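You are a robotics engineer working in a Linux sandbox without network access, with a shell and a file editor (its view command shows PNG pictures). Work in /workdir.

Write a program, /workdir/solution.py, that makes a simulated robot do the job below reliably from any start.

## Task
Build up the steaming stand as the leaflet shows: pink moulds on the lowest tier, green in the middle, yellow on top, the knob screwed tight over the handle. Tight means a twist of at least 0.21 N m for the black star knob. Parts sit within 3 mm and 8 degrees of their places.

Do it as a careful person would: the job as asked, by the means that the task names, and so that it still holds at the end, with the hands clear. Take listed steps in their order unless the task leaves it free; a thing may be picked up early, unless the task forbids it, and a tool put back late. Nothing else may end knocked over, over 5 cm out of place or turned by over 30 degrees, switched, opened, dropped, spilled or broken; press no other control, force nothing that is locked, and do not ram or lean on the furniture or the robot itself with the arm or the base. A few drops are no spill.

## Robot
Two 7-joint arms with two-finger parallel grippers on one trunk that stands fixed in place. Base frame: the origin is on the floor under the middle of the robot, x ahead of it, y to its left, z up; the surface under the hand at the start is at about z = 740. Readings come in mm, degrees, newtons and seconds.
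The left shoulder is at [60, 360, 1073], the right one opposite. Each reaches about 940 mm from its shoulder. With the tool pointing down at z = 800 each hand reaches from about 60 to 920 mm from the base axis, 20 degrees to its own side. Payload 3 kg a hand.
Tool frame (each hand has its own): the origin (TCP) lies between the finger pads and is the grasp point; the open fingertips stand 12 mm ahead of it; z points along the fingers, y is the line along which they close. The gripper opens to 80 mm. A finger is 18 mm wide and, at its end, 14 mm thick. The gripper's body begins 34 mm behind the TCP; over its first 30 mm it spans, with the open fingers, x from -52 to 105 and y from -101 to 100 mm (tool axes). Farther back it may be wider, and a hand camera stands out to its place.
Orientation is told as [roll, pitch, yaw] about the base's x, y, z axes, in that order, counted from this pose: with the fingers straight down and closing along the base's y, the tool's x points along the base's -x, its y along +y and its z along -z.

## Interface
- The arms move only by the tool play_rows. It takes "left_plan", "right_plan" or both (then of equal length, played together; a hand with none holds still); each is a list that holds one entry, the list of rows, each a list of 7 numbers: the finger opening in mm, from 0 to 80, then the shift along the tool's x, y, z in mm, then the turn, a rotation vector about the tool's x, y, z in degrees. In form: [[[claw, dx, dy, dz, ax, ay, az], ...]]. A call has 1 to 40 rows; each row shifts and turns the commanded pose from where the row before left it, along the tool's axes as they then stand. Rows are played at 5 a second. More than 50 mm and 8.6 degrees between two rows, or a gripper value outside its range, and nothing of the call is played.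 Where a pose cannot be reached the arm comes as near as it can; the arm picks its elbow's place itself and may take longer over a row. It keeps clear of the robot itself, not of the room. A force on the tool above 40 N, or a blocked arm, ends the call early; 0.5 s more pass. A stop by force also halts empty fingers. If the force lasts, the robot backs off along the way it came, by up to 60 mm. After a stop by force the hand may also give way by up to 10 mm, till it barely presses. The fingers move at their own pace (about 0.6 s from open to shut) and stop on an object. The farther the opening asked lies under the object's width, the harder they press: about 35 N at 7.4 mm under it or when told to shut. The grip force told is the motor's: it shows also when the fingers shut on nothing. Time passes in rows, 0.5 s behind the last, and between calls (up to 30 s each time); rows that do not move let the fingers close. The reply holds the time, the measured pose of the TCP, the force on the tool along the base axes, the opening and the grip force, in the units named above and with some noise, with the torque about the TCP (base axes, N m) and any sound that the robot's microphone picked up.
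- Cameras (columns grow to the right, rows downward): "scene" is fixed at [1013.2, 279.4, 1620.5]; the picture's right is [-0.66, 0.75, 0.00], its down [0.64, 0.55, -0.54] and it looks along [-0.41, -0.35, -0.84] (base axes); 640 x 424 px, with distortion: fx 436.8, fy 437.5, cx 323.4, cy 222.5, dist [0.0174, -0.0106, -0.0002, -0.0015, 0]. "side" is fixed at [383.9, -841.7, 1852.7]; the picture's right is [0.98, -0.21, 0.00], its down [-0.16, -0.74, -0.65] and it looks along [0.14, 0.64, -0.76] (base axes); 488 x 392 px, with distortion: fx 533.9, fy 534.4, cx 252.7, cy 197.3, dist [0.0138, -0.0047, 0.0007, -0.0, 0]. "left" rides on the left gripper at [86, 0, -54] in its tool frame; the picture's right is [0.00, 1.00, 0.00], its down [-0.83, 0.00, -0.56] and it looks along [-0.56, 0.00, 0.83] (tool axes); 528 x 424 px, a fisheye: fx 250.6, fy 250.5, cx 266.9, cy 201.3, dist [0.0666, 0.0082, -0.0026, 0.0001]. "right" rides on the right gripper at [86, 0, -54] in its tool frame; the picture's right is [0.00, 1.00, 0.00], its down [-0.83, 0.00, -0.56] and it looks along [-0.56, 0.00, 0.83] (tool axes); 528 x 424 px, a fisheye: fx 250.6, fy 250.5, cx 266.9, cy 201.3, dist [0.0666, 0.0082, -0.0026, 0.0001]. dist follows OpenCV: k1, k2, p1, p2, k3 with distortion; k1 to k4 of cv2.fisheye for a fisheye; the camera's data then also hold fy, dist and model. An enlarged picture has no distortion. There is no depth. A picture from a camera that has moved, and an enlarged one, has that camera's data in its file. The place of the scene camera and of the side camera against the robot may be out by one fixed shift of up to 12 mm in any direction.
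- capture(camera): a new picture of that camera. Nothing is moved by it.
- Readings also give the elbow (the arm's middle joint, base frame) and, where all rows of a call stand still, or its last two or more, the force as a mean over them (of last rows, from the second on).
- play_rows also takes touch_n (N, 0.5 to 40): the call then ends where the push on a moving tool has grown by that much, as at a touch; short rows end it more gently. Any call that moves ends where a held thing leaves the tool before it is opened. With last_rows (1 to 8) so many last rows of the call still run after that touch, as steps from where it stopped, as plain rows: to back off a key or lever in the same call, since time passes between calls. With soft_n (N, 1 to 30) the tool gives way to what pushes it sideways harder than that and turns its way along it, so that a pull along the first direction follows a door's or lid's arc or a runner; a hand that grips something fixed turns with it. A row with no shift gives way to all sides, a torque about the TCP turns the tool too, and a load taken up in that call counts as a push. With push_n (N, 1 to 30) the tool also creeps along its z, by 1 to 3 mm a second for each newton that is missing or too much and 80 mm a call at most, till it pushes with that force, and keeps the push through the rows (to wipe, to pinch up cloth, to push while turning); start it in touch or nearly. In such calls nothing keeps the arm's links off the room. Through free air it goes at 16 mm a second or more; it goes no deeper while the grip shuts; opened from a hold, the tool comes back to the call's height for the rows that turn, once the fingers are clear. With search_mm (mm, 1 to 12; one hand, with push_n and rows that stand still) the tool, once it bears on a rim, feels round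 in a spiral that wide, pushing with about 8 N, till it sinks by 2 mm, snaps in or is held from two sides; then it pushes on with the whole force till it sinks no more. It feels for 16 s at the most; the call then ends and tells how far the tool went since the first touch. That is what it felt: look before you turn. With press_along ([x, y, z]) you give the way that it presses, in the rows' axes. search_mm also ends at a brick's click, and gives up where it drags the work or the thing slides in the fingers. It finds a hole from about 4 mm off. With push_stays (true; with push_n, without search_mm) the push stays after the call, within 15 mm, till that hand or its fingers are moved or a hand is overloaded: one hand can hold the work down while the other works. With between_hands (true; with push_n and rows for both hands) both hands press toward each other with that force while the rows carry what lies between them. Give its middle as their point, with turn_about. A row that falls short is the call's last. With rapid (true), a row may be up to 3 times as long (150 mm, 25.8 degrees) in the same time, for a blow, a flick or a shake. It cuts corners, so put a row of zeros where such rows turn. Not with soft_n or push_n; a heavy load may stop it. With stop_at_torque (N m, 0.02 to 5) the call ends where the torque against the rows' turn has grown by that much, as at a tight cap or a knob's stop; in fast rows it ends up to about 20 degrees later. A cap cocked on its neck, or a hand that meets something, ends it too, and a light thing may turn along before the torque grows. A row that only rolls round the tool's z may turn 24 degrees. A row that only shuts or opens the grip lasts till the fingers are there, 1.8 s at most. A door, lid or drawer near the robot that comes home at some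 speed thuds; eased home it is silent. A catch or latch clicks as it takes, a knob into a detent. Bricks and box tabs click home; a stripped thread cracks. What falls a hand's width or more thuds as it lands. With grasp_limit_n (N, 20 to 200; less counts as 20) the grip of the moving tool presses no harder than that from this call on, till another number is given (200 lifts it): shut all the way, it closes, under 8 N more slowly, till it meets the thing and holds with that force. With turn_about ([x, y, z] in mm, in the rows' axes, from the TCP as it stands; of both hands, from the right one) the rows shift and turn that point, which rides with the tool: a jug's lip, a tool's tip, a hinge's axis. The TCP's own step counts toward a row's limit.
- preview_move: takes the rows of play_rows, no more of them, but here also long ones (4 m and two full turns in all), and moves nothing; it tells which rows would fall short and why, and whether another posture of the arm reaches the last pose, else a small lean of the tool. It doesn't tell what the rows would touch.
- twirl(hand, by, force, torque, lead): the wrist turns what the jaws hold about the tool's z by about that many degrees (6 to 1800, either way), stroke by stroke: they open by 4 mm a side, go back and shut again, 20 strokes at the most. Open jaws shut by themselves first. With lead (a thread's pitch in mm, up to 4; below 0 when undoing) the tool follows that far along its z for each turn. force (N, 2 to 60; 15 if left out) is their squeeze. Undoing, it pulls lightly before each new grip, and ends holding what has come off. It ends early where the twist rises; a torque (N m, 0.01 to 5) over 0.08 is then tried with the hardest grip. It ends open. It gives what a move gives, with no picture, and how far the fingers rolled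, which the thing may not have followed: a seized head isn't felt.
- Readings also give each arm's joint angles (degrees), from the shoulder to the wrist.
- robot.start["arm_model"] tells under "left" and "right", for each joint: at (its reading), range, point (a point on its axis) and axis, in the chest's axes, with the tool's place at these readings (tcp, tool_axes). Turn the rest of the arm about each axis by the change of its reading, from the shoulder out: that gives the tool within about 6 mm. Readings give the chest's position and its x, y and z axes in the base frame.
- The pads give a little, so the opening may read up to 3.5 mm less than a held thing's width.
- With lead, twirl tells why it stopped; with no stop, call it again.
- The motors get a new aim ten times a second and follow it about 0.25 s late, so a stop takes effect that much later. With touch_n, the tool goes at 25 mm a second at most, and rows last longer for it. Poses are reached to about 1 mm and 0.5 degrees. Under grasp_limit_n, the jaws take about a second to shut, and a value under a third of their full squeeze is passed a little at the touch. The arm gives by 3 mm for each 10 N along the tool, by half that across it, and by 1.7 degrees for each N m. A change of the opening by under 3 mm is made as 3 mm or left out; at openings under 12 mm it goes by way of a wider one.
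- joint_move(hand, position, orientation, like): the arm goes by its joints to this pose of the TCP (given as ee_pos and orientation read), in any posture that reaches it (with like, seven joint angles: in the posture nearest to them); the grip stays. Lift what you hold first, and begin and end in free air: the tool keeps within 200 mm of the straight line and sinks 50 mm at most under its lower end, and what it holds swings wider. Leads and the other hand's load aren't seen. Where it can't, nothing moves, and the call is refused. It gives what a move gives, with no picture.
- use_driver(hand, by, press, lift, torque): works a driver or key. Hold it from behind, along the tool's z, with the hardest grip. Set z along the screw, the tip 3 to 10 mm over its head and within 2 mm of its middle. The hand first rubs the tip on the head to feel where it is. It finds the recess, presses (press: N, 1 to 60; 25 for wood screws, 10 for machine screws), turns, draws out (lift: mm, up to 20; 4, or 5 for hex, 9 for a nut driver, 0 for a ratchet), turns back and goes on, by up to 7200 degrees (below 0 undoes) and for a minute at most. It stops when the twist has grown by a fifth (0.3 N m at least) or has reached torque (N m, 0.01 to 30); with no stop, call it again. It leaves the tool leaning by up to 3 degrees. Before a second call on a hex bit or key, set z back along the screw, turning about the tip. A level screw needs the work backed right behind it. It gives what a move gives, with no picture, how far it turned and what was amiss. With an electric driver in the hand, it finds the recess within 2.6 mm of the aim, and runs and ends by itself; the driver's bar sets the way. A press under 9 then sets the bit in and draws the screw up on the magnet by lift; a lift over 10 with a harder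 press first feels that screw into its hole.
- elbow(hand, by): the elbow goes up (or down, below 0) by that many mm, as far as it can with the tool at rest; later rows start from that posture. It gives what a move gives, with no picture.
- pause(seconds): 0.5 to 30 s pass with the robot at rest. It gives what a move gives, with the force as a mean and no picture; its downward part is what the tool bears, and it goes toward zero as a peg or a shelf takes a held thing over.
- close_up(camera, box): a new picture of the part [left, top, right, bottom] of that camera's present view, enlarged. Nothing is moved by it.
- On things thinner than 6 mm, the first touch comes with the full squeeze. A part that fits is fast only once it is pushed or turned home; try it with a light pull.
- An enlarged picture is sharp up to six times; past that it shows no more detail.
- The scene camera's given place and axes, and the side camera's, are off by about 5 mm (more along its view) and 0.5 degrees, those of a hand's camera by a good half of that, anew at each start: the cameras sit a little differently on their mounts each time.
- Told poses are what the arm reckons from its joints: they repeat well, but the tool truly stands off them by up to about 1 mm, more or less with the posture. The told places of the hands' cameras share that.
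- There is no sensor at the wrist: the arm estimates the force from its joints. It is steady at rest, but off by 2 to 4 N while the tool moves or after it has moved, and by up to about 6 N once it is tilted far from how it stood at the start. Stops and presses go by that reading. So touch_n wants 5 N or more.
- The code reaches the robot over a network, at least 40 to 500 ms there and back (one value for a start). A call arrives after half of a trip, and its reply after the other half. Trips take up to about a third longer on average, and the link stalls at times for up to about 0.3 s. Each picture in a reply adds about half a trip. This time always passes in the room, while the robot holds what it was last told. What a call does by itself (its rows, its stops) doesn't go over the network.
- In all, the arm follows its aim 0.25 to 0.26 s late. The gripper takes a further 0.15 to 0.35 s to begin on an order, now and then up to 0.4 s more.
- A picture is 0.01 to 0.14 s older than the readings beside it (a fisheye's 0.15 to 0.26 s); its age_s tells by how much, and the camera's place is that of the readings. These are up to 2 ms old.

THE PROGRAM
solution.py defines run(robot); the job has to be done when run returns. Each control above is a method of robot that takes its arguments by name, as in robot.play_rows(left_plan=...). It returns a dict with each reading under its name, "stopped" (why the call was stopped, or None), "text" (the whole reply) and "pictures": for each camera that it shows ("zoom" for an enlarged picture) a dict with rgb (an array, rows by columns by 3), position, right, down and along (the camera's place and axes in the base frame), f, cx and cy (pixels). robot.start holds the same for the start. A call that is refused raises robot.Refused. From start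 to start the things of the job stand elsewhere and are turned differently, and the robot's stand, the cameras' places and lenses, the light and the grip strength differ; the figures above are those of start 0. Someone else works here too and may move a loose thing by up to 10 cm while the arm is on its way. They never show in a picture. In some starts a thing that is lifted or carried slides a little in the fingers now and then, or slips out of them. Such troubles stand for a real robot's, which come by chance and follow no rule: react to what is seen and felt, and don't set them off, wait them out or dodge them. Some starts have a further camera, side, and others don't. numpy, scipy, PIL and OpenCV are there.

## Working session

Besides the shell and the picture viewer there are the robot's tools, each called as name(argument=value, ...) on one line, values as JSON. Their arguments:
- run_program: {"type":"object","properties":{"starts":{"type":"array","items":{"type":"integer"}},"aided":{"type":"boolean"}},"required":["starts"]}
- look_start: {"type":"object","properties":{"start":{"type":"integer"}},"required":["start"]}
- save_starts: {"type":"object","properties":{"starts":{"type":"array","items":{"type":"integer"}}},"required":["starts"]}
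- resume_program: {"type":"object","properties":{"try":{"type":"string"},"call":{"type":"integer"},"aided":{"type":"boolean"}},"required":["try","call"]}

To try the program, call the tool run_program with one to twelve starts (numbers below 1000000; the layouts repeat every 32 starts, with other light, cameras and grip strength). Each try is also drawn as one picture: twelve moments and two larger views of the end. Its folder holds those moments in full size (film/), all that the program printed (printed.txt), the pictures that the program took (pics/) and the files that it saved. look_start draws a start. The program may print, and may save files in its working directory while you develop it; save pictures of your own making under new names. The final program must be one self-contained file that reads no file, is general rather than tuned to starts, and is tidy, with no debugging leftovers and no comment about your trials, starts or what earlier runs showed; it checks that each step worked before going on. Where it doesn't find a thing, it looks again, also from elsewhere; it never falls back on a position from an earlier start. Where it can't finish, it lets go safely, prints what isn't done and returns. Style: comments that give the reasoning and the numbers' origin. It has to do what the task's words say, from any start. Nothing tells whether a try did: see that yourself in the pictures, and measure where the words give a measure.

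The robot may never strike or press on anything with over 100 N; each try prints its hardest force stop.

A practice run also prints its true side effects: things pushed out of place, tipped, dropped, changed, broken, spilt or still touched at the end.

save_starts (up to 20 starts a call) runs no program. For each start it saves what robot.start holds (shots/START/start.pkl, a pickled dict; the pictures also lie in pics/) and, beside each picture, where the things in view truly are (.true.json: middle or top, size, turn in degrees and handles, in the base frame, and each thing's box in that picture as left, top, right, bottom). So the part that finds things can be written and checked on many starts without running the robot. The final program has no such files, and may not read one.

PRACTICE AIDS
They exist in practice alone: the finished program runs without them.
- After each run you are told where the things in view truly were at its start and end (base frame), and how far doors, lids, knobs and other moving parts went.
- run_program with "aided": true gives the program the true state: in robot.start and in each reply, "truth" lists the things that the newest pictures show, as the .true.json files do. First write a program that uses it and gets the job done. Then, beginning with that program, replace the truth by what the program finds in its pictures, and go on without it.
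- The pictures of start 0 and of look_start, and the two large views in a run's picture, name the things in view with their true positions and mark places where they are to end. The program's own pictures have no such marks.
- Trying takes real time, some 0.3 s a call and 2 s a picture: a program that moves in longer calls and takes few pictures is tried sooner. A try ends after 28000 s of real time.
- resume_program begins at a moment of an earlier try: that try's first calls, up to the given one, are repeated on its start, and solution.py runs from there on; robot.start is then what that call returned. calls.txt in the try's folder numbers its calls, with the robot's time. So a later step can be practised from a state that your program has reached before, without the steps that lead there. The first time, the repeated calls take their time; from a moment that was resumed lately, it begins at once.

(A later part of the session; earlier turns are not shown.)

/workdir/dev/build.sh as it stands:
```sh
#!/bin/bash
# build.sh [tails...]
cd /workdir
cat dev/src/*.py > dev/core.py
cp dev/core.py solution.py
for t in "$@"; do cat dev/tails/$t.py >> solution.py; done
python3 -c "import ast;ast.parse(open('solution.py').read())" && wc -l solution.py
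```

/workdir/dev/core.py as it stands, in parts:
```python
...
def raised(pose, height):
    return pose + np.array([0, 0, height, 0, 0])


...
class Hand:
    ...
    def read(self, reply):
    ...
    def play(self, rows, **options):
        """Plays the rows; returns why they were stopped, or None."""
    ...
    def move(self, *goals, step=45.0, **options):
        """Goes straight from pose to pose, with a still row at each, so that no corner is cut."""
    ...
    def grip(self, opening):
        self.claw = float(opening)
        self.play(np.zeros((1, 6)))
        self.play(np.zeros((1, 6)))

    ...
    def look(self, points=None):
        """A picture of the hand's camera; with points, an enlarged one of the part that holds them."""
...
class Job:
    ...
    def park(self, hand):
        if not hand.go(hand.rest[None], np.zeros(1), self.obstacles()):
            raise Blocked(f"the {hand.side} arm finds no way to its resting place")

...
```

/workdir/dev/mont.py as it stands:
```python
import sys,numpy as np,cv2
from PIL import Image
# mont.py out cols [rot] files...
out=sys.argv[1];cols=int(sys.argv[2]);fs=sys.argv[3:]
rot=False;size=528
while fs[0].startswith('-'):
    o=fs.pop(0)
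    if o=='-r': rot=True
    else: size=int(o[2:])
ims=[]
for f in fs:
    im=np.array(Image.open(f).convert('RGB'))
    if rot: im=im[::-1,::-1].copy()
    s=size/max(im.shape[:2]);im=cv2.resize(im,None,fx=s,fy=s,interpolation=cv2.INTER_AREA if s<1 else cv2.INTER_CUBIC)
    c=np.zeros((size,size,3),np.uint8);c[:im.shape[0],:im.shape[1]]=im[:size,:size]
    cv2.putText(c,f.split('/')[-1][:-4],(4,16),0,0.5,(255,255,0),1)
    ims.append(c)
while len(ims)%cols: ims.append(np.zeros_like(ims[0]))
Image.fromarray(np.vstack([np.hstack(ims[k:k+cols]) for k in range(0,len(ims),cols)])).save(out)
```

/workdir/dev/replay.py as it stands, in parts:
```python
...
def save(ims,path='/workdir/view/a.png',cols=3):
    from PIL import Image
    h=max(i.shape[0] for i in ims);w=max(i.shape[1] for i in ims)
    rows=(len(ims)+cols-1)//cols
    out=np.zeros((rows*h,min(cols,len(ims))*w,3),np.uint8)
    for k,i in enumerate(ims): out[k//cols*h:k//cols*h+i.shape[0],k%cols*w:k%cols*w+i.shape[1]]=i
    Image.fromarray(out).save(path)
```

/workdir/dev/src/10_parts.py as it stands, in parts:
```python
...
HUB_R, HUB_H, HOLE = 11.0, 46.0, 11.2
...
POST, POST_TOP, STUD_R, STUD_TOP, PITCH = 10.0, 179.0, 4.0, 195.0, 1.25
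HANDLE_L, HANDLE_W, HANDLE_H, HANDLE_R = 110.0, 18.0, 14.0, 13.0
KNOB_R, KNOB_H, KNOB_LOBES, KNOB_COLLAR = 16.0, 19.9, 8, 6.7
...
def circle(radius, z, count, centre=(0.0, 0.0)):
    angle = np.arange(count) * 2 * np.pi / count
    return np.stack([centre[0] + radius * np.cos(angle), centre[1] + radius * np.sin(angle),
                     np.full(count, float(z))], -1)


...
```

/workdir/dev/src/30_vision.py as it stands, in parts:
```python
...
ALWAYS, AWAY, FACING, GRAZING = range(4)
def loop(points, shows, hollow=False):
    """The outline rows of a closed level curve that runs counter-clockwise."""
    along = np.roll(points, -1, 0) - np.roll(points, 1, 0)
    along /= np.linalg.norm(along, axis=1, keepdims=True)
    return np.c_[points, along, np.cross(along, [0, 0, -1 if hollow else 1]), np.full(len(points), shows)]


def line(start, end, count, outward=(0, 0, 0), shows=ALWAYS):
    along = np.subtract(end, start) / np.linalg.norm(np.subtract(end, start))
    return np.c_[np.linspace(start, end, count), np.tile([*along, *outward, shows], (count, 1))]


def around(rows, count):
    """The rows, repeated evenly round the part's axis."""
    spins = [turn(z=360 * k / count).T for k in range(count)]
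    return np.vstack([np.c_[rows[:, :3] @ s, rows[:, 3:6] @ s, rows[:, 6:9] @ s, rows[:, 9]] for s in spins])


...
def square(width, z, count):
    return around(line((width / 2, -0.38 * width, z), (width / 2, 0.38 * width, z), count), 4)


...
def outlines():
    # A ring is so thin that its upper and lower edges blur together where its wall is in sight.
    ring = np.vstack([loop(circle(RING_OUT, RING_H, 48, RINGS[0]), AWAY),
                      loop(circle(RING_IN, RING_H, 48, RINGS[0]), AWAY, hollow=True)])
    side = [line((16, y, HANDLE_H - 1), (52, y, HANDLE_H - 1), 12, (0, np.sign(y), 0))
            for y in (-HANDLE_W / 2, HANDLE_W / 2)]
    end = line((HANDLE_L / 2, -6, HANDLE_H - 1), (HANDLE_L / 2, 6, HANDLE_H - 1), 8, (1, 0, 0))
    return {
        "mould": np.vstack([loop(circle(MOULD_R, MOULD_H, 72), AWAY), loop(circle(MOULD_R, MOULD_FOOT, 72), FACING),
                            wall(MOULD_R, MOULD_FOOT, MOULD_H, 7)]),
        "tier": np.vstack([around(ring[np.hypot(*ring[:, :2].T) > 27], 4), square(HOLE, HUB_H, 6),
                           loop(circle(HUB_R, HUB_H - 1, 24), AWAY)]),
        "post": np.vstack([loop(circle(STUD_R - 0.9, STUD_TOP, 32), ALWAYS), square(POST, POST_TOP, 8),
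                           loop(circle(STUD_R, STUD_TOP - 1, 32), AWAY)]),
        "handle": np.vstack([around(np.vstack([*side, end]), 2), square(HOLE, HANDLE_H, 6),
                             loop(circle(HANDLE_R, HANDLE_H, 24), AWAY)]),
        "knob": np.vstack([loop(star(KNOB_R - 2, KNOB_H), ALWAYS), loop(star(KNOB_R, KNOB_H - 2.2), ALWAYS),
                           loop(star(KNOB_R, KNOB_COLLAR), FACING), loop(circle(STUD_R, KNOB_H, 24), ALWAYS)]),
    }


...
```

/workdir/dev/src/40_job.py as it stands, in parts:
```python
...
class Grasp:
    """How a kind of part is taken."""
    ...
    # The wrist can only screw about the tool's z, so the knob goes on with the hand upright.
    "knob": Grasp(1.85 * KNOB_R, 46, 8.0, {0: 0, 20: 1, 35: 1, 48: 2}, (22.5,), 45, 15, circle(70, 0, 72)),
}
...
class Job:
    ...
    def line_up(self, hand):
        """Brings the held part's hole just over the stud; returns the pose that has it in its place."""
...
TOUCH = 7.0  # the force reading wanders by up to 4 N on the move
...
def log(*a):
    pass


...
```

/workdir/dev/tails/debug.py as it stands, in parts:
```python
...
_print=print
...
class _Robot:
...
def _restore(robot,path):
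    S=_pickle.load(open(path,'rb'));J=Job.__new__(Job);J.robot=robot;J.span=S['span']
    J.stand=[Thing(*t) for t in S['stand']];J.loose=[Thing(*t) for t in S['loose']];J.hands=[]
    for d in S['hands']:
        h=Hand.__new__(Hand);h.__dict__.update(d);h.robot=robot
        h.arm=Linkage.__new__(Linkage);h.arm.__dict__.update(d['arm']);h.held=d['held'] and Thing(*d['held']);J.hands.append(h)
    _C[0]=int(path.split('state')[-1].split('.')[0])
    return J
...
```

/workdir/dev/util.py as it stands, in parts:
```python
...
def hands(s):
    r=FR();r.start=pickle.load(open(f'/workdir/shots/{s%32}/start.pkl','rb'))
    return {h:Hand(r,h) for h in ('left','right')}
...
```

```bash
cd /workdir; ls runs; ls runs/014_start1 | head -80; tail -30 runs/014_start1/log.txt; tail -12 runs/014_start1/calls.txt; cat dev/fake.py
```

```text
003_start4
004_start4
005_start4
006_start4
007_start4
008_start2
009_start2
010_start0
010_start1
011_start10
011_start14
011_start16
011_start18
011_start2
011_start20
011_start23
011_start25
011_start3
011_start4
011_start5
011_start7
012_start1
013_start1
014_start1
calls.txt
film
film.png
fit002.jpg
fit002.pkl
fit003.jpg
fit003.pkl
fit004.jpg
fit004.pkl
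fit005.jpg
fit005.pkl
fit006.jpg
fit006.pkl
fit008.jpg
fit008.pkl
fit009.jpg
fit009.pkl
fit010.jpg
fit010.pkl
fit011.jpg
fit011.pkl
fit012.jpg
fit012.pkl
fit013.jpg
fit013.pkl
fit014.jpg
fit014.pkl
fit015.jpg
fit015.pkl
fit016.jpg
fit016.pkl
fit017.jpg
fit017.pkl
fit018.jpg
fit018.pkl
fit019.jpg
fit019.pkl
fit020.jpg
fit020.pkl
fit021.jpg
fit021.pkl
fit022.jpg
fit022.pkl
fit023.jpg
fit023.pkl
fit024.jpg
fit024.pkl
fit025.jpg
fit025.pkl
fit026.jpg
fit026.pkl
fit027.jpg
fit027.pkl
handle0.pkl
handle1.pkl
handle2.pkl
handle3.pkl
handle4.pkl
handle5.pkl
log.txt
pics
post0.pkl
post1.pkl
post2.pkl
post3.pkl
printed.txt
solution.py
state143.pkl
state149.pkl
state158.pkl
state165.pkl
state174.pkl
state181.pkl
state190.pkl
state197.pkl
view001.pkl
view007.pkl
  play c181 right 1  -> [449.9    5.8  758.02 287.02  35.3 ] w 24.7 F [-2.7  2.6  1.8] J [ 61  40 -11 112 -27  53 -34] 
== slide_on c181 t=261 right
  play c182 right 16  -> [697.9  -97.3  964.22 269.93  35.4 ] w 24.7 F [-3.3  1.4  1.7] J [ 44  45 -19  71 -18  83 -58] 
fit 20 right handle 1 m 0.73 s 0.82 at [697.08 -97.39 942.37] yaw 90.4 lean 0.56 d [-0.74  1.38 -3.84]
fit 21 right handle 1 m 0.85 s 0.82 at [697.17 -97.14 943.33] yaw 90.26 lean 2.64 d [-0.65  1.63 -2.88]
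fit 22 right post 1 m 0.99 s 0.92 at [ 666.16 -138.61  740.  ] yaw -2.39 lean 0.0 d [-0.95  0.86 -0.  ]
  play c185 right 5  -> [ 666.   -137.8   961.12  266.94   35.5 ] w 24.7 F [-4.1  1.8  2.1] J [ 44  36 -20  86 -19  78 -54] 
  play c186 right 2 {'touch_n': 7.0} -> [ 666.8  -137.9   927.72  267.03   35.6 ] w 24.7 F [-4.2  5.2  1.6] J [ 45  39 -22  88 -18  74 -53] 
left -0.14
  play c187 right 1  -> [ 667.1  -139.4   927.72  267.12   35.8 ] w 43.7 F [-2.5  2.4  1.6] J [ 45  39 -22  88 -18  75 -53] 
  play c188 right 1  -> [ 667.1  -139.4   927.62  267.12   35.8 ] w 43.7 F [-2.4  2.4  1.6] J [ 45  39 -22  88 -18  75 -53] 
  play c189 right 2  -> [ 667.2  -139.4   965.32  267.18   35.7 ] w 43.7 F [-2.4  0.9 -0.2] J [ 45  36 -22  86 -19  78 -55] 
fit 23 right handle 1 m 0.89 s 0.95 at [ 666.2  -138.13  903.38] yaw 87.86 lean 0.61 d [ 0.04  0.48 -2.62]
on 0.89 [ 0.04  0.48 -2.62] 0.61 0.25
== pick c190 t=273 left ('knob', array([ 454.26, -236.02,  740.  ]))
  play c191 right 13  -> [ 380.1  -499.   1051.12  179.9     0.4 ] w 43.7 F [-2.5  1.3  0.7] J [ 14 -42 -34 154 -25  65  -2] 
  play c192 left 27  -> [ 453.9  -235.1   815.07  187.6     0.1 ] w 46.3 F [-1.2 -1.1 -0.3] J [ 28  56  37  84 -38  54  84] 
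fit 24 left knob 1 m 0.94 s 1.0 at [ 455.07 -237.17  740.  ] yaw 29.99 lean 0.0 d [0.81 0.1  0.  ]
  play c194 left 2  -> [ 455.6  -237.6   799.37  187.6     0.1 ] w 46.3 F [-1.1 -1.4  2.4] J [ 29  58  36  82 -38  53  84] 
  play c195 left 2 {'touch_n': 7.0} -> [ 454.6  -237.6   759.97  187.6     0.1 ] w 46.3 F [-1.1 -0.1  2.7] J [ 31  62  34  80 -40  50  84] 
  play c196 left 1  -> [ 454.7  -237.5   759.97  187.6     0.1 ] w 31.1 F [-1.3  0.1  2.6] J [ 31  61  34  80 -40  50  84] 
  play c197 left 1  -> [ 454.8  -237.5   759.97  187.6     0.1 ] w 31.1 F [-1.3  0.1  2.7] J [ 31  61  34  80 -40  50  84] 
== screw_on c197 t=290 left
  play c198 left 17  -> [706.   -85.5  968.17 230.1    0.1 ] w 31.1 F [-2.8  1.5 -0.2] J [ 21  57  29  50 -24  78  93] 
fit 25 left knob 1 m 0.89 s 1.0 at [706.21 -86.03 948.36] yaw 72.66 lean 0.06 d [ 0.01 -0.77  0.16]
fit 26 left knob 1 m 0.91 s 1.0 at [706.21 -86.03 948.36] yaw 72.64 lean 0.06 d [ 0.01 -0.77  0.16]
fit 27 left post 1 m 0.85 s 0.88 at [ 666.5  -139.58  740.  ] yaw -3.56 lean 0.0 d [ 0.34 -0.97 -0.  ]
  play c201 left 5  -> [ 666.8  -139.5   958.47  228.8     0.  ] w 31.1 F [-1.3 -1.4  0. ] J [ 26  58  29  50 -25  77  96] 
  play c202 left 2 {'touch_n': 7.0} -> [ 666.8  -138.7   947.07  228.8     0.  ] w 31.1 F [-2.2 -1.5  1.3] J [ 24  59  31  51 -27  76  98] stopped in row 1 (left hand): TOUCH
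left 7.26
191 276.8 s play_rows
192 283.0 s play_rows
193 283.2 s close_up
194 284.4 s play_rows
195 286.9 s play_rows
196 289.1 s play_rows
197 289.9 s play_rows
198 294.5 s play_rows
199 294.7 s close_up
200 295.2 s close_up
201 297.0 s play_rows
202 298.5 s play_rows
"""Kinematic dry run of the whole job with vision stubbed."""
import sys;sys.path.insert(0,'/workdir/dev')
import core,time,pickle,traceback
from util import *
class R:
    class Refused(Exception): pass
def dry(s,seed=0,verbose=False,jitter=0):
    rng=np.random.default_rng(1000*seed+s)
    r=R();r.start=pickle.load(open(f'/workdir/shots/{s}/start.pkl','rb'))
    J=Job(r);W=truth(s)
    J.stand=[t for t in W if t.kind=='post']+[t for t in W if t.kind=='tier' and t.at[2]>745]
    J.loose=[t for t in W if t not in J.stand]
    def free(t,at): return clearance(np.array([[at]]),np.abs(t.moved(np.zeros(3)).cylinders()[:,:2]).max()*1.42+t.cylinders()[:,2].max() if t.kind!='post' else 88,np.vstack([o.cylinders() for o in J.others(t,*(J.stand if t.kind=='post' else []))]))[0]
    for (kind,col),n in J.missing().items():
        for _ in range(n):
            t=Thing(kind,np.zeros(3),turn(z=rng.uniform(0,360)),col)
            while True:
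                at=np.r_[rng.uniform(360,800 if kind=='knob' else 870),rng.uniform(-410,150),TABLE]
                if free(t,at)>25: break
            t.at=at;J.loose.append(t)
    if jitter:
        for t in [J.stand[0]]+list(rng.choice(J.loose,3,replace=False)):
            for _ in range(30):
                a=rng.uniform(0,7);at=t.at+rng.uniform(30,100)*np.r_[np.cos(a),np.sin(a),0]
                if free(t,at)>10 and at[0]<885 and -430<at[1]<200:
                    if t.kind=='post': J.follow(t.moved(),t.moved(at,turn(z=rng.uniform(-15,15))@t.axes))
                    else: t.at=at
                    break
    rows=np.vstack([t.at for t in J.others()]);J.span=rows[:,1].min(),rows[:,1].max(),rows[:,0].max()
    S=dict(gap=99,slack=99,rows=0,ev=[],where='')
    def move(self,*goals,step=45.,**o):
        for g in goals:
            ch=g-self.pose;n=int(np.ceil(max(np.linalg.norm(ch[:3])/20,np.hypot(*ch[3:])/8,0.1)));S['rows']+=n/2+1
            P=np.linspace(self.pose,g,n+1)[1:]
            post,sl=self.arm.follow(self.joints,P[None]);self.joints=post[0,-1]
            obs=np.vstack([t.cylinders() for t in J.others(S.get('target'))])
            gap=self.gaps(P,post[0],hand_skin(self.claw if self.claw else self.width),obs).min()
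            if gap<S['gap']: S['gap']=gap;S['where']=S.get('step')+(f' {sys._getframe(1).f_code.co_name}/{sys._getframe(2).f_code.co_name}/{sys._getframe(3).f_code.co_name} {self.side} {np.round(P[0])} {np.round(g)}' if gap<0.5 else '')
            if verbose and sl[0]<4 and S.setdefault('n',0)<4: S['n']+=1;print('   slack',round(sl[0],1) if np.isfinite(sl[0]) else sl[0],S.get('step'),[sys._getframe(k).f_code.co_name for k in (1,2,3)],self.side,np.round(self.pose),np.round(g),np.round(post[0,0]),np.round(self.joints))
            S['slack']=min(S['slack'],sl[0])
            self.pose=g.copy();self.axes=tool_axes(g)
        if self.claw: self.width=self.claw
    def grip(self,o):
        self.claw=float(o);self.width=o or GRASPS[S['target'].kind].width-1.3
    Hand.move=move;Hand.grip=grip;Hand.look=lambda self,p=None:None
    core.find_near=lambda v,g,*a:g.moved(g.at+np.r_[rng.normal(0,0.8,2),0])
    def ffit(v,things,spread,others=(),bearing=0): return Fit(things,1,1)
    core.fit=ffit
    def held(self,h,v=None):
        p=h.carried();h.hold(p.moved(p.at+[rng.normal(0,.5),rng.normal(0,.5),-abs(rng.normal(0,1))*(v is not None or p.kind!='mould')],turn(*(tool_axes(h.pose)[:,1]*rng.normal(0,0.6)))@p.axes))
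    Job.see_held=held;Job.survey=lambda *a:None;Job.find_stand=lambda *a:None
    Job.see_stand=lambda *a,**k:True
    if not hasattr(Job,'_pick'): Job._pick=Job.pick
    def pick(self,h,t,g):
        S['target']=t;S['step']=t.name;S['ev'].append(f'{t.name[0]}{h.side[0].upper()}{np.degrees(np.arctan2(g.axes[0,2],-g.axes[2,2])):.0f}')
        Job._pick(self,h,t,g);S['target']=None
    Job.pick=pick
    def screw(self,h):
        pose=self.line_up(h);h.move(pose);self.stand.append(self.release(h))
    Job.screw_on=screw
    core.print=lambda *a:S['ev'].append('['+str(a[0])[9:]+']')
    t=time.time()
    try: J.build();res='ok'
    except Unfinished as e: res='FAIL '+str(e)
    print(s,res,f"gap {S['gap']:.1f} ({S['where']}) slack {S['slack']:.0f} rows {S['rows']:.0f} cpu {time.time()-t:.0f}",' '.join(S['ev']) if verbose or res!='ok' else [e for e in S['ev'] if e[0]=='['] or '',len(S['ev']),flush=True)
    return J
if __name__=='__main__':
    a=sys.argv[1:];seed=int(a[0]);S=[int(x) for x in a[1:]]
    for s in S: dry(s,seed,len(S)<5,seed>0)
```

```bash
cd /workdir; cat shots/1/*scene*.true.json 2>/dev/null | head -150 || ls shots/1; ls shots/1 shots/1/*
```

```text
shots/1/start.pkl
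shots/1/truth.json

shots/1:
pics
start.pkl
truth.json

shots/1/pics:
000_left.json
000_left.png
000_left.true.json
000_right.json
000_right.png
000_right.true.json
000_scene.json
000_scene.png
000_scene.true.json
000_side.json
000_side.png
000_side.true.json
```

```bash
cd /workdir; python3 - <<'E'
import re
p='dev/src/30_vision.py';s=open(p).read()
old=s[s.index("    side = [line((16, y, HANDLE_H - 1)"):s.index("    return {\n        \"mould\"")]
new='''    # The bar's edges are rounded, so that its outline runs 2 mm inside its faces.
    bar = [line((16, y, z), (51, y, z), 12, (0, np.sign(y), 0), shows) for y in (-HANDLE_W / 2, HANDLE_W / 2)
           for z, shows in ((HANDLE_H - 2, AWAY), (2, FACING))]
    bar += [line((HANDLE_L / 2, -6, z), (HANDLE_L / 2, 6, z), 8, (1, 0, 0), shows)
            for z, shows in ((HANDLE_H - 2, AWAY), (2, FACING))]
'''
s=s.replace(old,new)
s=s.replace('''np.vstack([around(np.vstack([*side, end]), 2), square(HOLE, HANDLE_H, 6),
                             loop(circle(HANDLE_R, HANDLE_H, 24), AWAY)]),''','''np.vstack([around(np.vstack(bar), 2), square(HOLE - 0.3, HANDLE_H, 6),
                             loop(circle(HANDLE_R, HANDLE_H, 24), ALWAYS)]),''')
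open(p,'w').write(s)
p='dev/src/10_parts.py';s=open(p).read()
s=s.replace("110.0, 18.0, 14.0, 13.0","110.0, 17.7, 13.1, 12.8")
open(p,'w').write(s)
p='dev/src/40_job.py';s=open(p).read()
s=s.replace("Grasp(1.85 * KNOB_R,","Grasp(2 * KNOB_R,")
open(p,'w').write(s)
E
cat > dev/tails/t3.py <<'E'


def run(robot):
    robot=_Robot(robot);J=_restore(robot,'/workdir/runs/014_start1/state197.pkl')
    h=J.hands[1]
    pose=J.line_up(h)
    h.move(pose,touch_n=TOUCH)
    log('left',h.pose[2]-pose[2])
    def show(r):
        h.read(r);_print(r['text'][:1500]);log(h.pose,h.width,h.force,r['left_moment'])
    show(robot.twirl(hand='left',by=720,force=15,torque=0.35,lead=1.25))
    v=h.look(circle(70,920,12,J.stand[0].at));_Image.fromarray(v.rgb).save('a1.png')
    show(robot.twirl(hand='left',by=1800,force=15,torque=0.35,lead=1.25))
    v=h.look(circle(70,920,12,J.stand[0].at));_Image.fromarray(v.rgb).save('a2.png')
    show(robot.twirl(hand='left',by=1800,force=15,torque=0.35,lead=1.25))
    v=h.look(circle(70,920,12,J.stand[0].at));_Image.fromarray(v.rgb).save('a3.png')
    h.held=None;h.claw=50
    h.move(raised(h.pose,50))
E
dev/build.sh debug t3
```

```text
1398 solution.py
```

resume_program(try="014_start1", call=197, aided=true)

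```text
start 1: the program ran to its end; ended at 475 s after 12 calls; force stops 0; side effects: none; picture: runs/015_start1/film.png
truly, at the start (base frame, mm): steaming stand base middle [666.0, -139.0, 837.0], turned -91.0 degrees; pink nest mould middle [471.0, -121.0, 753.0], turned -141.0 degrees; pink nest mould middle [855.0, -400.0, 753.0], turned -82.0 degrees; pink nest mould middle [723.0, 124.0, 753.0], turned 93.0 degrees; pink nest mould middle [372.0, -253.0, 753.0], turned 63.0 degrees; steaming tier middle [851.0, 0.0, 763.0], turned -90.0 degrees; green nest mould middle [649.0, 101.0, 753.0], turned -91.0 degrees; green nest mould middle [615.0, -411.0, 753.0], turned -5.0 degrees; green nest mould middle [708.0, -276.0, 753.0], turned 51.0 degrees; green nest mould middle [731.0, 15.0, 753.0], turned 111.0 degrees; steaming tier middle [851.0, -260.0, 763.0], turned -90.0 degrees; yellow nest mould middle [544.0, -5.0, 753.0], turned -78.0 degrees; yellow nest mould middle [557.0, -285.0, 753.0], turned 63.0 degrees; yellow nest mould middle [748.0, -414.0, 753.0], turned -89.0 degrees; yellow nest mould middle [632.0, -5.0, 753.0], turned 95.0 degrees; wooden lifting handle middle [449.0, 4.0, 747.0], turned -73.0 degrees
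truly, at the end (base frame, mm): steaming stand base middle [666.0, -132.0, 837.0], turned 85.0 degrees; pink nest mould middle [471.0, -121.0, 753.0], turned -141.0 degrees; pink nest mould middle [855.0, -400.0, 753.0], turned -82.0 degrees; pink nest mould middle [723.0, 124.0, 753.0], turned 93.0 degrees; pink nest mould middle [372.0, -253.0, 753.0], turned 63.0 degrees; steaming tier middle [666.0, -131.0, 883.0], turned 86.0 degrees; green nest mould middle [649.0, 101.0, 753.0], turned -91.0 degrees; green nest mould middle [615.0, -411.0, 753.0], turned -5.0 degrees; green nest mould middle [708.0, -276.0, 753.0], turned 51.0 degrees; green nest mould middle [731.0, 15.0, 753.0], turned 111.0 degrees; steaming tier middle [665.0, -132.0, 837.0], turned 87.0 degrees; yellow nest mould middle [544.0, -5.0, 753.0], turned -78.0 degrees; yellow nest mould middle [557.0, -285.0, 753.0], turned 63.0 degrees; yellow nest mould middle [748.0, -414.0, 753.0], turned -89.0 degrees; yellow nest mould middle [632.0, -5.0, 753.0], turned 95.0 degrees; wooden lifting handle middle [666.0, -132.0, 913.0], turned 84.0 degrees
clock: 341.7
left_ee_pos: [664.2, -135.1, 944.8]
left_orientation: [-0.4, 0.2, -131.7]
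left_force: [-1.4, -0.3, 2.2]
left_mean force: [-1.41, -0.19, 2.1]
left_moment: [0.04, -0.22, 0.06]
left_gripper_width: 48.4
left_grip_force: 0.0
left_joint angles: [25.5, 56.8, 26.9, 53.4, -23.3, 74.6, -83.9]
left_elbow: [319.1, 195.1, 1184.1]
right_ee_pos: [380.2, -498.9, 1051.2]
right_orientation: [-0.3, 0.4, 0.0]
right_force: [-2.9, 3.4, 0.9]
right_mean force: [-2.91, 3.3, 0.89]
right_moment: [-0.17, -0.18, -0.08]
right_gripper_width: 43.7
right_grip_force: 0.2
right_joint angles: [14.4, -42.0, -35.2, 153.5, -25.5, 65.5, -1.9]
right_elbow: [-83.9, -446.2, 1353.0]
chest position: [0.1, 0.0, 1073.1]
chest axes: [[1.0, 0.0, 0.0], [0.0, 1.0, 0.0], [0.0, 0.0, 1.0]]
fingers rolled: 720.0
strokes: 5
clock: 410.4
left_ee_pos: [665.6, -132.1, 941.5]
left_orientation: [-0.2, -0.4, 118.3]
left_force: [-1.2, 0.4, 0.0]
left_mean force: [-1.22, 0.51, 0.07]
left_moment: [-0.03, -0.17, -0.08]
left_gripper_width: 48.4
left_grip_force: 0.0
left_joint angles: [22.0, 58.3, 33.6, 53.9, -29.5, 75.1, -192.0]
left_elbow: [326.1, 204.0, 1181.1]
right_ee_pos: [380.2, -498.9, 1051.2]
right_orientation: [-0.3, 0.4, 0.0]
right_force: [-2.0, 1.8, 2.1]
right_mean force: [-2.16, 1.77, 2.07]
right_moment: [-0.11, -0.04, -0.05]
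right_gripper_width: 43.7
right_grip_force: 0.1
right_joint angles: [14.2, -41.9, -35.1, 153.5, -25.4, 65.4, -2.0]
right_elbow: [-83.9, -446.2, 1353.0]
chest position: [0.1, 0.0, 1073.1]
chest axes: [[1.0, 0.0, 0.0], [0.0, 1.0, 0.0], [0.0, 0.0, 1.0]]
fingers rolled: 1010.0
strokes: 7
clock: 473.4
left_ee_pos: [666.1, -131.8, 940.6]
left_orientation: [-0.7, 0.0, -170.8]
left_force: [-0.1, -0.2, 1.9]
left_mean force: [-0.55, -0.42, 1.1]
left_moment: [-0.12, 0.01, 0.02]
left_gripper_width: 48.1
left_grip_force: 0.1
left_joint angles: [26.8, 56.3, 23.5, 53.9, -20.7, 73.8, -124.2]
left_elbow: [316.9, 192.8, 1186.0]
right_ee_pos: [380.2, -498.9, 1051.2]
right_orientation: [-0.3, 0.4, 0.0]
right_force: [-2.9, 1.0, 0.9]
right_mean force: [-2.87, 0.94, 0.79]
right_moment: [-0.12, -0.18, -0.03]
right_gripper_width: 43.7
right_grip_force: 0.1
right_joint angles: [14.1, -41.9, -35.0, 153.5, -25.3, 65.4, -2.1]
right_elbow: [-84.2, -445.0, 1353.0]
chest position: [0.1, 0.0, 1073.1]
chest axes: [[1.0, 0.0, 0.0], [0.0, 1.0, 0.0], [0.0, 0.0, 1.0]]
fingers rolled: 610.0
strokes: 6
```

```bash
cd /workdir; cat runs/015_start1/log.txt | cut -c1-700; python3 dev/mont.py view/a.png 3 runs/015_start1/a[123].png
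```

```text
  play c198 left 16  -> [706.7  -85.6  968.47 230.1   -0.3 ] w 31.1 F [-1.8 -0.8 -0.3] J [ 21  57  29  50 -24  77  93] 
fit 1 left knob 1 m 0.87 s 1.0 at [706.99 -86.34 948.44] yaw 72.69 lean 0.32 d [-0.08 -1.01 -0.06]
fit 2 left knob 1 m 0.86 s 1.0 at [707.01 -86.31 948.42] yaw 72.62 lean 0.35 d [-0.06 -0.99 -0.08]
fit 3 left post 1 m 0.88 s 0.87 at [ 666.55 -139.25  740.  ] yaw -3.12 lean 0.0 d [ 0.38 -0.64 -0.  ]
  play c201 left 5  -> [ 666.1  -138.6   959.27  229.4     0.1 ] w 31.1 F [-1.4 -1.6  1.3] J [ 26  57  28  51 -24  77  97] 
  play c202 left 2 {'touch_n': 7.0} -> [ 666.7  -138.5   946.77  229.1     0.  ] w 31.1 F [-3.2 -0.8  0.9] J [ 24  59  31  51 -27  76  98] stopped in row 1 (left hand): TOUCH
left 7.64
   CALL twirl {'hand': 'left', 'by': 720, 'force': 15, 'torque': 0.35, 'lead': 1.25} | None | fingers rolled: 720.0 strokes: 5
[ 664.2  -135.1   943.97   48.3     0.2 ] 48.4 [-1.4 -0.3  2.2] [0.04, -0.22, 0.06]
   CALL twirl {'hand': 'left', 'by': 1800, 'force': 15, 'torque': 0.35, 'lead': 1.25} | None | fingers rolled: 1010.0 strokes: 7
[ 665.6  -132.1   940.67  -61.7    -0.4 ] 48.4 [-1.2  0.4  0. ] [-0.03, -0.17, -0.08]
   CALL twirl {'hand': 'left', 'by': 1800, 'force': 15, 'torque': 0.35, 'lead': 1.25} | None | fingers rolled: 610.0 strokes: 6
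[ 666.1  -131.8   939.77    9.2     0.  ] 48.1 [-0.1 -0.2  1.9] [-0.12, 0.01, 0.02]
  play c209 left 3  -> [ 666.2  -132.2   990.47    9.1    -0.2 ] w 51.1 F [0.3 0.2 0.8] J [  28   55   24   49  -20   80 -125] 
```

View /workdir/view/a.png

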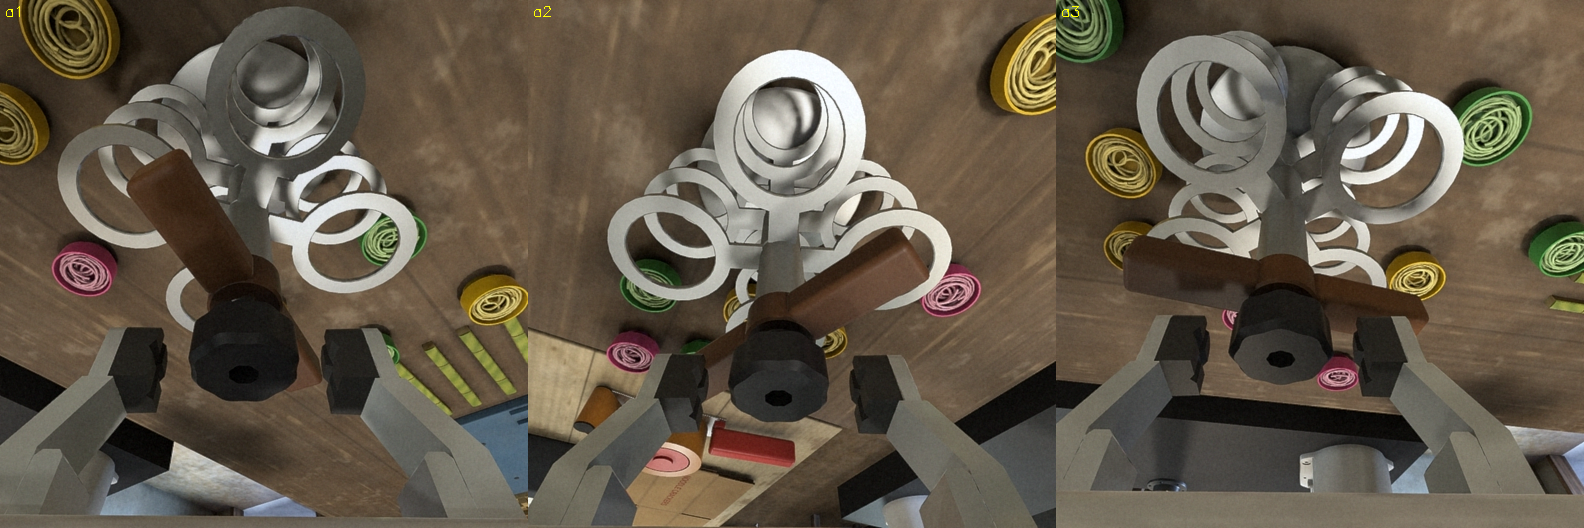

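View /workdir/runs/015_start1/film.png

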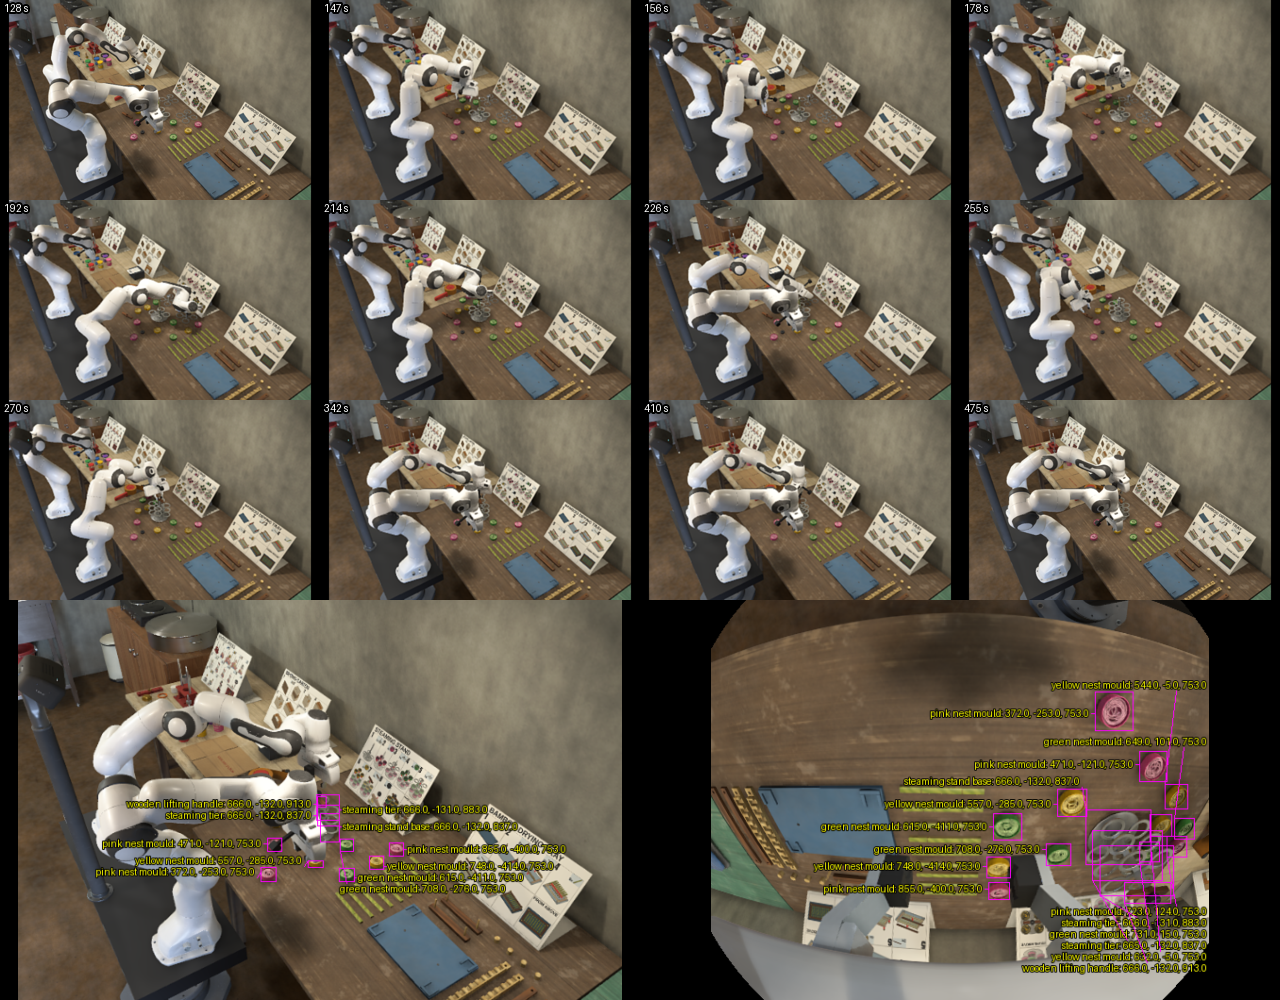

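```bash
cd /workdir; cat > dev/tails/t3.py <<'E'


def run(robot):
    robot=_Robot(robot);J=_restore(robot,'/workdir/runs/014_start1/state197.pkl')
    h=J.hands[1]
    pose=J.line_up(h)
    h.move(pose,touch_n=TOUCH)
    log('left',h.pose[2]-pose[2])
    def show(t=''):
        r=robot.last;log('    ',t,'M',r['left_moment'],'grip',r['left_grip_force'],'t',r['clock'],[(x['name'][:9],x.get('middle'),x.get('turn')) for x in r.get('truth',[]) if 'knob' in x['name'] or 'base' in x['name']])
    def roll(a,step=22.5,**o):
        n=int(np.ceil(abs(a)/step));r=h.play(np.tile([0,0,0,0,0,a/n],(n,1)),**o);show();return r
    for k in range(12):
        s=roll(h.joints[6]+175,push_n=15,stop_at_torque=0.3)
        if s: break
        h.grip(44);show('open')
        roll(h.joints[6]-95)
        if k%3==0: h.look(circle(70,920,12,J.stand[0].at));show('look')
        h.grip(0);show('shut')
    robot.pause(seconds=1);show('pause')
    h.grip(44);show('open')
    v=h.look(circle(70,920,12,J.stand[0].at));_Image.fromarray(v.rgb).save('a1.png');show('look');log(robot.last.get('truth'))
    roll(h.joints[6]-30)
    h.grip(0);show('shut')
    h.play(np.zeros((5,6)),push_n=25,push_stays=True);show('push')
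    for k in range(14):
        roll(2,push_n=25,push_stays=True)
    h.grip(44);show('open')
    h.held=None;h.claw=50
    h.move(raised(h.pose,50))
    v=h.look(circle(70,920,12,J.stand[0].at));_Image.fromarray(v.rgb).save('a2.png');show('look')
    J.park(h)
E
dev/build.sh debug t3
```

```text
1412 solution.py
```

resume_program(try="014_start1", call=197, aided=true)

```text
start 1: the program crashed; ended at 308 s after 10 calls; force stops 0; side effects: none; picture: runs/016_start1/film.png
truly, at the start (base frame, mm): steaming stand base middle [666.0, -139.0, 837.0], turned -91.0 degrees; pink nest mould middle [471.0, -121.0, 753.0], turned -141.0 degrees; pink nest mould middle [855.0, -400.0, 753.0], turned -82.0 degrees; pink nest mould middle [723.0, 124.0, 753.0], turned 93.0 degrees; pink nest mould middle [372.0, -253.0, 753.0], turned 63.0 degrees; steaming tier middle [851.0, 0.0, 763.0], turned -90.0 degrees; green nest mould middle [649.0, 101.0, 753.0], turned -91.0 degrees; green nest mould middle [615.0, -411.0, 753.0], turned -5.0 degrees; green nest mould middle [708.0, -276.0, 753.0], turned 51.0 degrees; green nest mould middle [731.0, 15.0, 753.0], turned 111.0 degrees; steaming tier middle [851.0, -260.0, 763.0], turned -90.0 degrees; yellow nest mould middle [544.0, -5.0, 753.0], turned -78.0 degrees; yellow nest mould middle [557.0, -285.0, 753.0], turned 63.0 degrees; yellow nest mould middle [748.0, -414.0, 753.0], turned -89.0 degrees; yellow nest mould middle [632.0, -5.0, 753.0], turned 95.0 degrees; wooden lifting handle middle [449.0, 4.0, 747.0], turned -73.0 degrees
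truly, at the end (base frame, mm): steaming stand base middle [666.0, -139.0, 837.0], turned -91.0 degrees; pink nest mould middle [471.0, -121.0, 753.0], turned -141.0 degrees; pink nest mould middle [855.0, -400.0, 753.0], turned -82.0 degrees; pink nest mould middle [723.0, 124.0, 753.0], turned 93.0 degrees; pink nest mould middle [372.0, -253.0, 753.0], turned 63.0 degrees; steaming tier middle [666.0, -140.0, 883.0], turned -90.0 degrees; green nest mould middle [649.0, 101.0, 753.0], turned -91.0 degrees; green nest mould middle [615.0, -411.0, 753.0], turned -5.0 degrees; green nest mould middle [708.0, -276.0, 753.0], turned 51.0 degrees; green nest mould middle [731.0, 15.0, 753.0], turned 111.0 degrees; steaming tier middle [667.0, -139.0, 837.0], turned -89.0 degrees; yellow nest mould middle [544.0, -5.0, 753.0], turned -78.0 degrees; yellow nest mould middle [557.0, -285.0, 753.0], turned 63.0 degrees; yellow nest mould middle [748.0, -414.0, 753.0], turned -89.0 degrees; yellow nest mould middle [632.0, -5.0, 753.0], turned 95.0 degrees; wooden lifting handle middle [666.0, -139.0, 913.0], turned -92.0 degrees
Traceback (most recent call last):
  File "solution.py", line 1398, in run
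    if k%3==0: h.look(circle(70,920,12,J.stand[0].at));show('look')
                                                       ~~~~^^^^^^^^
  File "solution.py", line 1390, in show
    r=robot.last;log('    ',t,'M',r['left_moment'],'grip',r['left_grip_force'],'t',r['clock'],[(x['name'][:9],x.get('middle'),x.get('turn')) for x in r.get('truth',[]) if 'knob' in x['name'] or 'base' in x['name']])
                                  ~^^^^^^^^^^^^^^^
KeyError: 'left_moment'
```

```bash
cd /workdir; cat runs/016_start1/log.txt | cut -c1-330
```

```text
  play c198 left 16  -> [706.1  -85.8  968.07 229.9   -0.1 ] w 31.1 F [-2.  -0.6 -0.1] J [ 21  57  29  49 -24  78  93] 
fit 1 left knob 1 m 0.86 s 1.0 at [706.4  -86.16 948.42] yaw 72.23 lean 0.1 d [ 0.05 -0.66  0.32]
fit 2 left knob 1 m 0.86 s 1.0 at [706.38 -86.19 948.49] yaw 72.24 lean 0.19 d [ 0.04 -0.69  0.39]
fit 3 left post 1 m 0.93 s 0.88 at [ 666.59 -139.17  740.  ] yaw 2.61 lean 0.0 d [ 0.43 -0.56 -0.  ]
  play c201 left 5  -> [ 666.8  -139.1   958.67  235.3     0.1 ] w 31.1 F [-1.4 -1.1  2.4] J [ 26  58  28  50 -24  77 103] 
  play c202 left 2 {'touch_n': 7.0} -> [ 666.7  -138.6   946.87  235.3     0.1 ] w 31.1 F [-4.5 -0.5  1.3] J [ 25  58  30  51 -26  76 104] stopped in row 1 (left hand): TOUCH
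left 8.12
   CALL play_rows {'push_n': 15, 'stop_at_torque': 0.3} | None | left joints allow a turn about the tool's z of: [40.0, -300.0]
  play c203 left 13 {'push_n': 15, 'stop_at_torque': 0.3} -> [ 666.3  -138.7   945.47  -43.4     0.6 ] w 31.1 F [-3.9  4.4 16.7] J [  15   65   53   51  -48   80 -169] 
      M [-0.06, -0.04, 0.11] grip 31.3 t 302.4 [('steaming ', None, None), ('black sta', None, None)]
  play c204 left 1  -> [ 666.3  -138.7   945.37  -43.4     0.5 ] w 44.2 F [-1.8  0.9  3.3] J [  15   65   53   51  -47   80 -169] 
  play c205 left 1  -> [ 666.3  -138.7   945.47  -43.4     0.5 ] w 44.2 F [-1.7  0.8  3.3] J [  15   65   53   51  -47   80 -169] 
     open M [0.0, -0.18, 0.11] grip 0.0 t 304.7 [('steaming ', None, None), ('black sta', None, None)]
  play c206 left 12  -> [ 666.7  -138.8   937.77  221.     -0.1 ] w 44.2 F [-2.3 -1.9 -0.1] J [ 29  57  20  53 -18  73  87] 
      M [0.31, -0.3, 0.03] grip 0.0 t 307.8 [('steaming ', None, None), ('black sta', None, None)]
```

```bash
cd /workdir; cat > dev/tails/t3.py <<'E'


def run(robot):
    robot=_Robot(robot);J=_restore(robot,'/workdir/runs/014_start1/state197.pkl')
    h=J.hands[1]
    pose=J.line_up(h)
    h.move(pose,touch_n=TOUCH)
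    log('left',h.pose[2]-pose[2]);log(robot.last['stopped'],robot.last.keys())
    def show(t=''):
        r=robot.last;log('    ',t,'M',r.get('left_moment'),'t',r.get('clock'),[l for l in r['text'].split('\n') if not l.startswith(('left_','right_','chest','clock'))],[x for x in r.get('truth',[]) if 'knob' in x['name'] and t=='look'])
    def roll(a,step=22.5,**o):
        n=int(np.ceil(abs(a)/step));r=h.play(np.tile([0,0,0,0,0,a/n],(n,1)),**o);show();return r
    s=roll(h.joints[6]+175,push_n=15,stop_at_torque=0.3)
    h.grip(44);show('open')
    robot.pause(seconds=2);h.read(robot.last);log(h.pose)
    for k in range(6): roll(-44)
    h.look(circle(70,920,12,J.stand[0].at));show('look')
E
dev/build.sh debug t3
```

```text
1397 solution.py
```

resume_program(try="014_start1", call=197)

```text
start 1: the program ran to its end; ended at 315 s after 16 calls; force stops 0; side effects: none; picture: runs/017_start1/film.png
truly, at the start (base frame, mm): steaming stand base middle [666.0, -139.0, 837.0], turned -91.0 degrees; pink nest mould middle [471.0, -121.0, 753.0], turned -141.0 degrees; pink nest mould middle [855.0, -400.0, 753.0], turned -82.0 degrees; pink nest mould middle [723.0, 124.0, 753.0], turned 93.0 degrees; pink nest mould middle [372.0, -253.0, 753.0], turned 63.0 degrees; steaming tier middle [851.0, 0.0, 763.0], turned -90.0 degrees; green nest mould middle [649.0, 101.0, 753.0], turned -91.0 degrees; green nest mould middle [615.0, -411.0, 753.0], turned -5.0 degrees; green nest mould middle [708.0, -276.0, 753.0], turned 51.0 degrees; green nest mould middle [731.0, 15.0, 753.0], turned 111.0 degrees; steaming tier middle [851.0, -260.0, 763.0], turned -90.0 degrees; yellow nest mould middle [544.0, -5.0, 753.0], turned -78.0 degrees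; yellow nest mould middle [557.0, -285.0, 753.0], turned 63.0 degrees; yellow nest mould middle [748.0, -414.0, 753.0], turned -89.0 degrees; yellow nest mould middle [632.0, -5.0, 753.0], turned 95.0 degrees; wooden lifting handle middle [449.0, 4.0, 747.0], turned -73.0 degrees
truly, at the end (base frame, mm): steaming stand base middle [667.0, -139.0, 837.0], turned -91.0 degrees; pink nest mould middle [471.0, -121.0, 753.0], turned -141.0 degrees; pink nest mould middle [855.0, -400.0, 753.0], turned -82.0 degrees; pink nest mould middle [723.0, 124.0, 753.0], turned 93.0 degrees; pink nest mould middle [372.0, -253.0, 753.0], turned 63.0 degrees; steaming tier middle [666.0, -139.0, 883.0], turned -90.0 degrees; green nest mould middle [649.0, 101.0, 753.0], turned -91.0 degrees; green nest mould middle [615.0, -411.0, 753.0], turned -5.0 degrees; green nest mould middle [708.0, -276.0, 753.0], turned 51.0 degrees; green nest mould middle [731.0, 15.0, 753.0], turned 111.0 degrees; steaming tier middle [667.0, -139.0, 837.0], turned -89.0 degrees; yellow nest mould middle [544.0, -5.0, 753.0], turned -78.0 degrees; yellow nest mould middle [557.0, -285.0, 753.0], turned 63.0 degrees; yellow nest mould middle [748.0, -414.0, 753.0], turned -89.0 degrees; yellow nest mould middle [632.0, -5.0, 753.0], turned 95.0 degrees; wooden lifting handle middle [667.0, -139.0, 913.0], turned -92.0 degrees
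```

```bash
cd /workdir; cat runs/017_start1/log.txt | cut -c1-630
```

```text
  play c198 left 16  -> [706.2  -85.   967.87 230.     0.1 ] w 30.7 F [-1.7 -0.9  0. ] J [ 20  57  29  51 -24  77  93] 
fit 1 left knob 1 m 0.88 s 0.98 at [706.41 -85.91 947.72] yaw 81.99 lean 0.25 d [-0.1  -1.06 -0.18]
fit 2 left knob 1 m 0.78 s 0.99 at [707.89 -84.36 946.71] yaw 75.79 lean 1.99 d [ 1.38  0.49 -1.19]
fit 3 left post 1 m 0.96 s 0.88 at [ 666.58 -139.18  740.  ] yaw 2.94 lean 0.0 d [ 0.42 -0.57 -0.  ]
  play c201 left 5  -> [ 666.5  -139.6   959.77  226.     -0.4 ] w 30.7 F [-1.7 -1.5  1.2] J [ 26  58  29  50 -25  77  94] 
  play c202 left 2 {'touch_n': 7.0} -> [ 666.8  -138.5   947.17  225.9     0.2 ] w 30.6 F [-3.9 -0.6  0.9] J [ 24  59  32  51 -27  76  95] stopped in row 1 (left hand): TOUCH
left 7.91
stopped in row 1 (left hand): the force on the tool changed by as much as was asked; the commanded pose now lies on the row's line, as far along as the tool got dict_keys(['stopped', 'text', 'clock', 'left_ee_pos', 'left_orientation', 'left_force', 'left_moment', 'left_gripper_width', 'left_grip_force', 'left_joint angles', 'left_elbow', 'right_ee_pos', 'right_orientation', 'right_force', 'right_moment', 'right_gripper_width', 'right_grip_force', 'right_joint angles', 'right_elbow', "left joints allow a turn about the tool's z of", 'chest position', 'chest axes', 'stopped in row 1 (left hand)', 'pictures'])
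   CALL play_rows {'push_n': 15, 'stop_at_torque': 0.3} | None | left joints allow a turn about the tool's z of: [40.0, -300.0]
  play c203 left 12 {'push_n': 15, 'stop_at_torque': 0.3} -> [ 666.6  -138.7   945.37  -43.9     0.1 ] w 30.4 F [-6.1  1.8 14.5] J [  16   66   53   50  -47   81 -170] 
      M [-0.07, -0.19, 0.07] t 302.5 ["left joints allow a turn about the tool's z of: [40.0, -300.0]"] []
  play c204 left 1  -> [ 666.6  -138.6   945.37  -43.9     0.2 ] w 44.3 F [-1.9 -1.9  1.5] J [  16   66   53   50  -47   81 -170] 
  play c205 left 1  -> [ 666.6  -138.6   945.37  -43.9     0.2 ] w 44.3 F [-1.9 -2.   1.7] J [  16   66   53   50  -47   81 -170] 
     open M [0.1, -0.26, 0.09] t 305.2 ["left joints allow a turn about the tool's z of: [40.0, -300.0]"] []
   CALL pause {'seconds': 2} | None | 
[ 666.6  -138.6   945.37  -43.9     0.2 ]
  play c207 left 2  -> [ 666.6  -138.6   938.17    0.8    -0.3 ] w 44.3 F [-1.1  1.1  1. ] J [  18   64   47   50  -42   79 -126] 
      M [-0.08, -0.13, -0.05] t 308.9 ["left joints allow a turn about the tool's z of: [80.0, -260.0]"] []
  play c208 left 2  -> [ 666.8  -138.7   938.07   44.6    -0.3 ] w 44.3 F [-0.4 -0.9 -0.2] J [ 20  62  41  51 -36  77 -84] 
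      M [0.14, -0.07, -0.04] t 310.0 ["left joints allow a turn about the tool's z of: [130.0, -210.0]"] []
  play c209 left 2  -> [ 666.9  -138.5   937.97   88.9     0.1 ] w 44.3 F [-2.1  1.  -0.8] J [ 21  61  38  51 -34  77 -41] 
      M [0.04, -0.25, 0.07] t 311.0 ["left joints allow a turn about the tool's z of: [170.0, -170.0]"] []
  play c210 left 2  -> [ 666.4  -139.    937.77  132.4     0.1 ] w 44.3 F [-1.4 -1.   0.5] J [ 24  59  32  51 -28  75   1] 
      M [0.18, -0.03, 0.01] t 312.1 ["left joints allow a turn about the tool's z of: [210.0, -120.0]"] []
  play c211 left 2  -> [ 666.5  -139.1   937.67  176.6     0.1 ] w 44.3 F [-0.4 -0.1  1.1] J [ 27  58  25  52 -22  74  44] 
      M [-0.02, -0.04, 0.1] t 313.2 ["left joints allow a turn about the tool's z of: [260.0, -80.0]"] []
  play c212 left 2  -> [ 666.6  -139.    937.87  220.8     0.1 ] w 44.3 F [-1.  -1.7  0.5] J [ 29  57  21  52 -18  73  87] 
      M [0.21, -0.13, 0.02] t 314.2 ["left joints allow a turn about the tool's z of: [300.0, -40.0]"] []
     look M None t None ['1.21 times; it has an f, cx and cy of its own'] []
```

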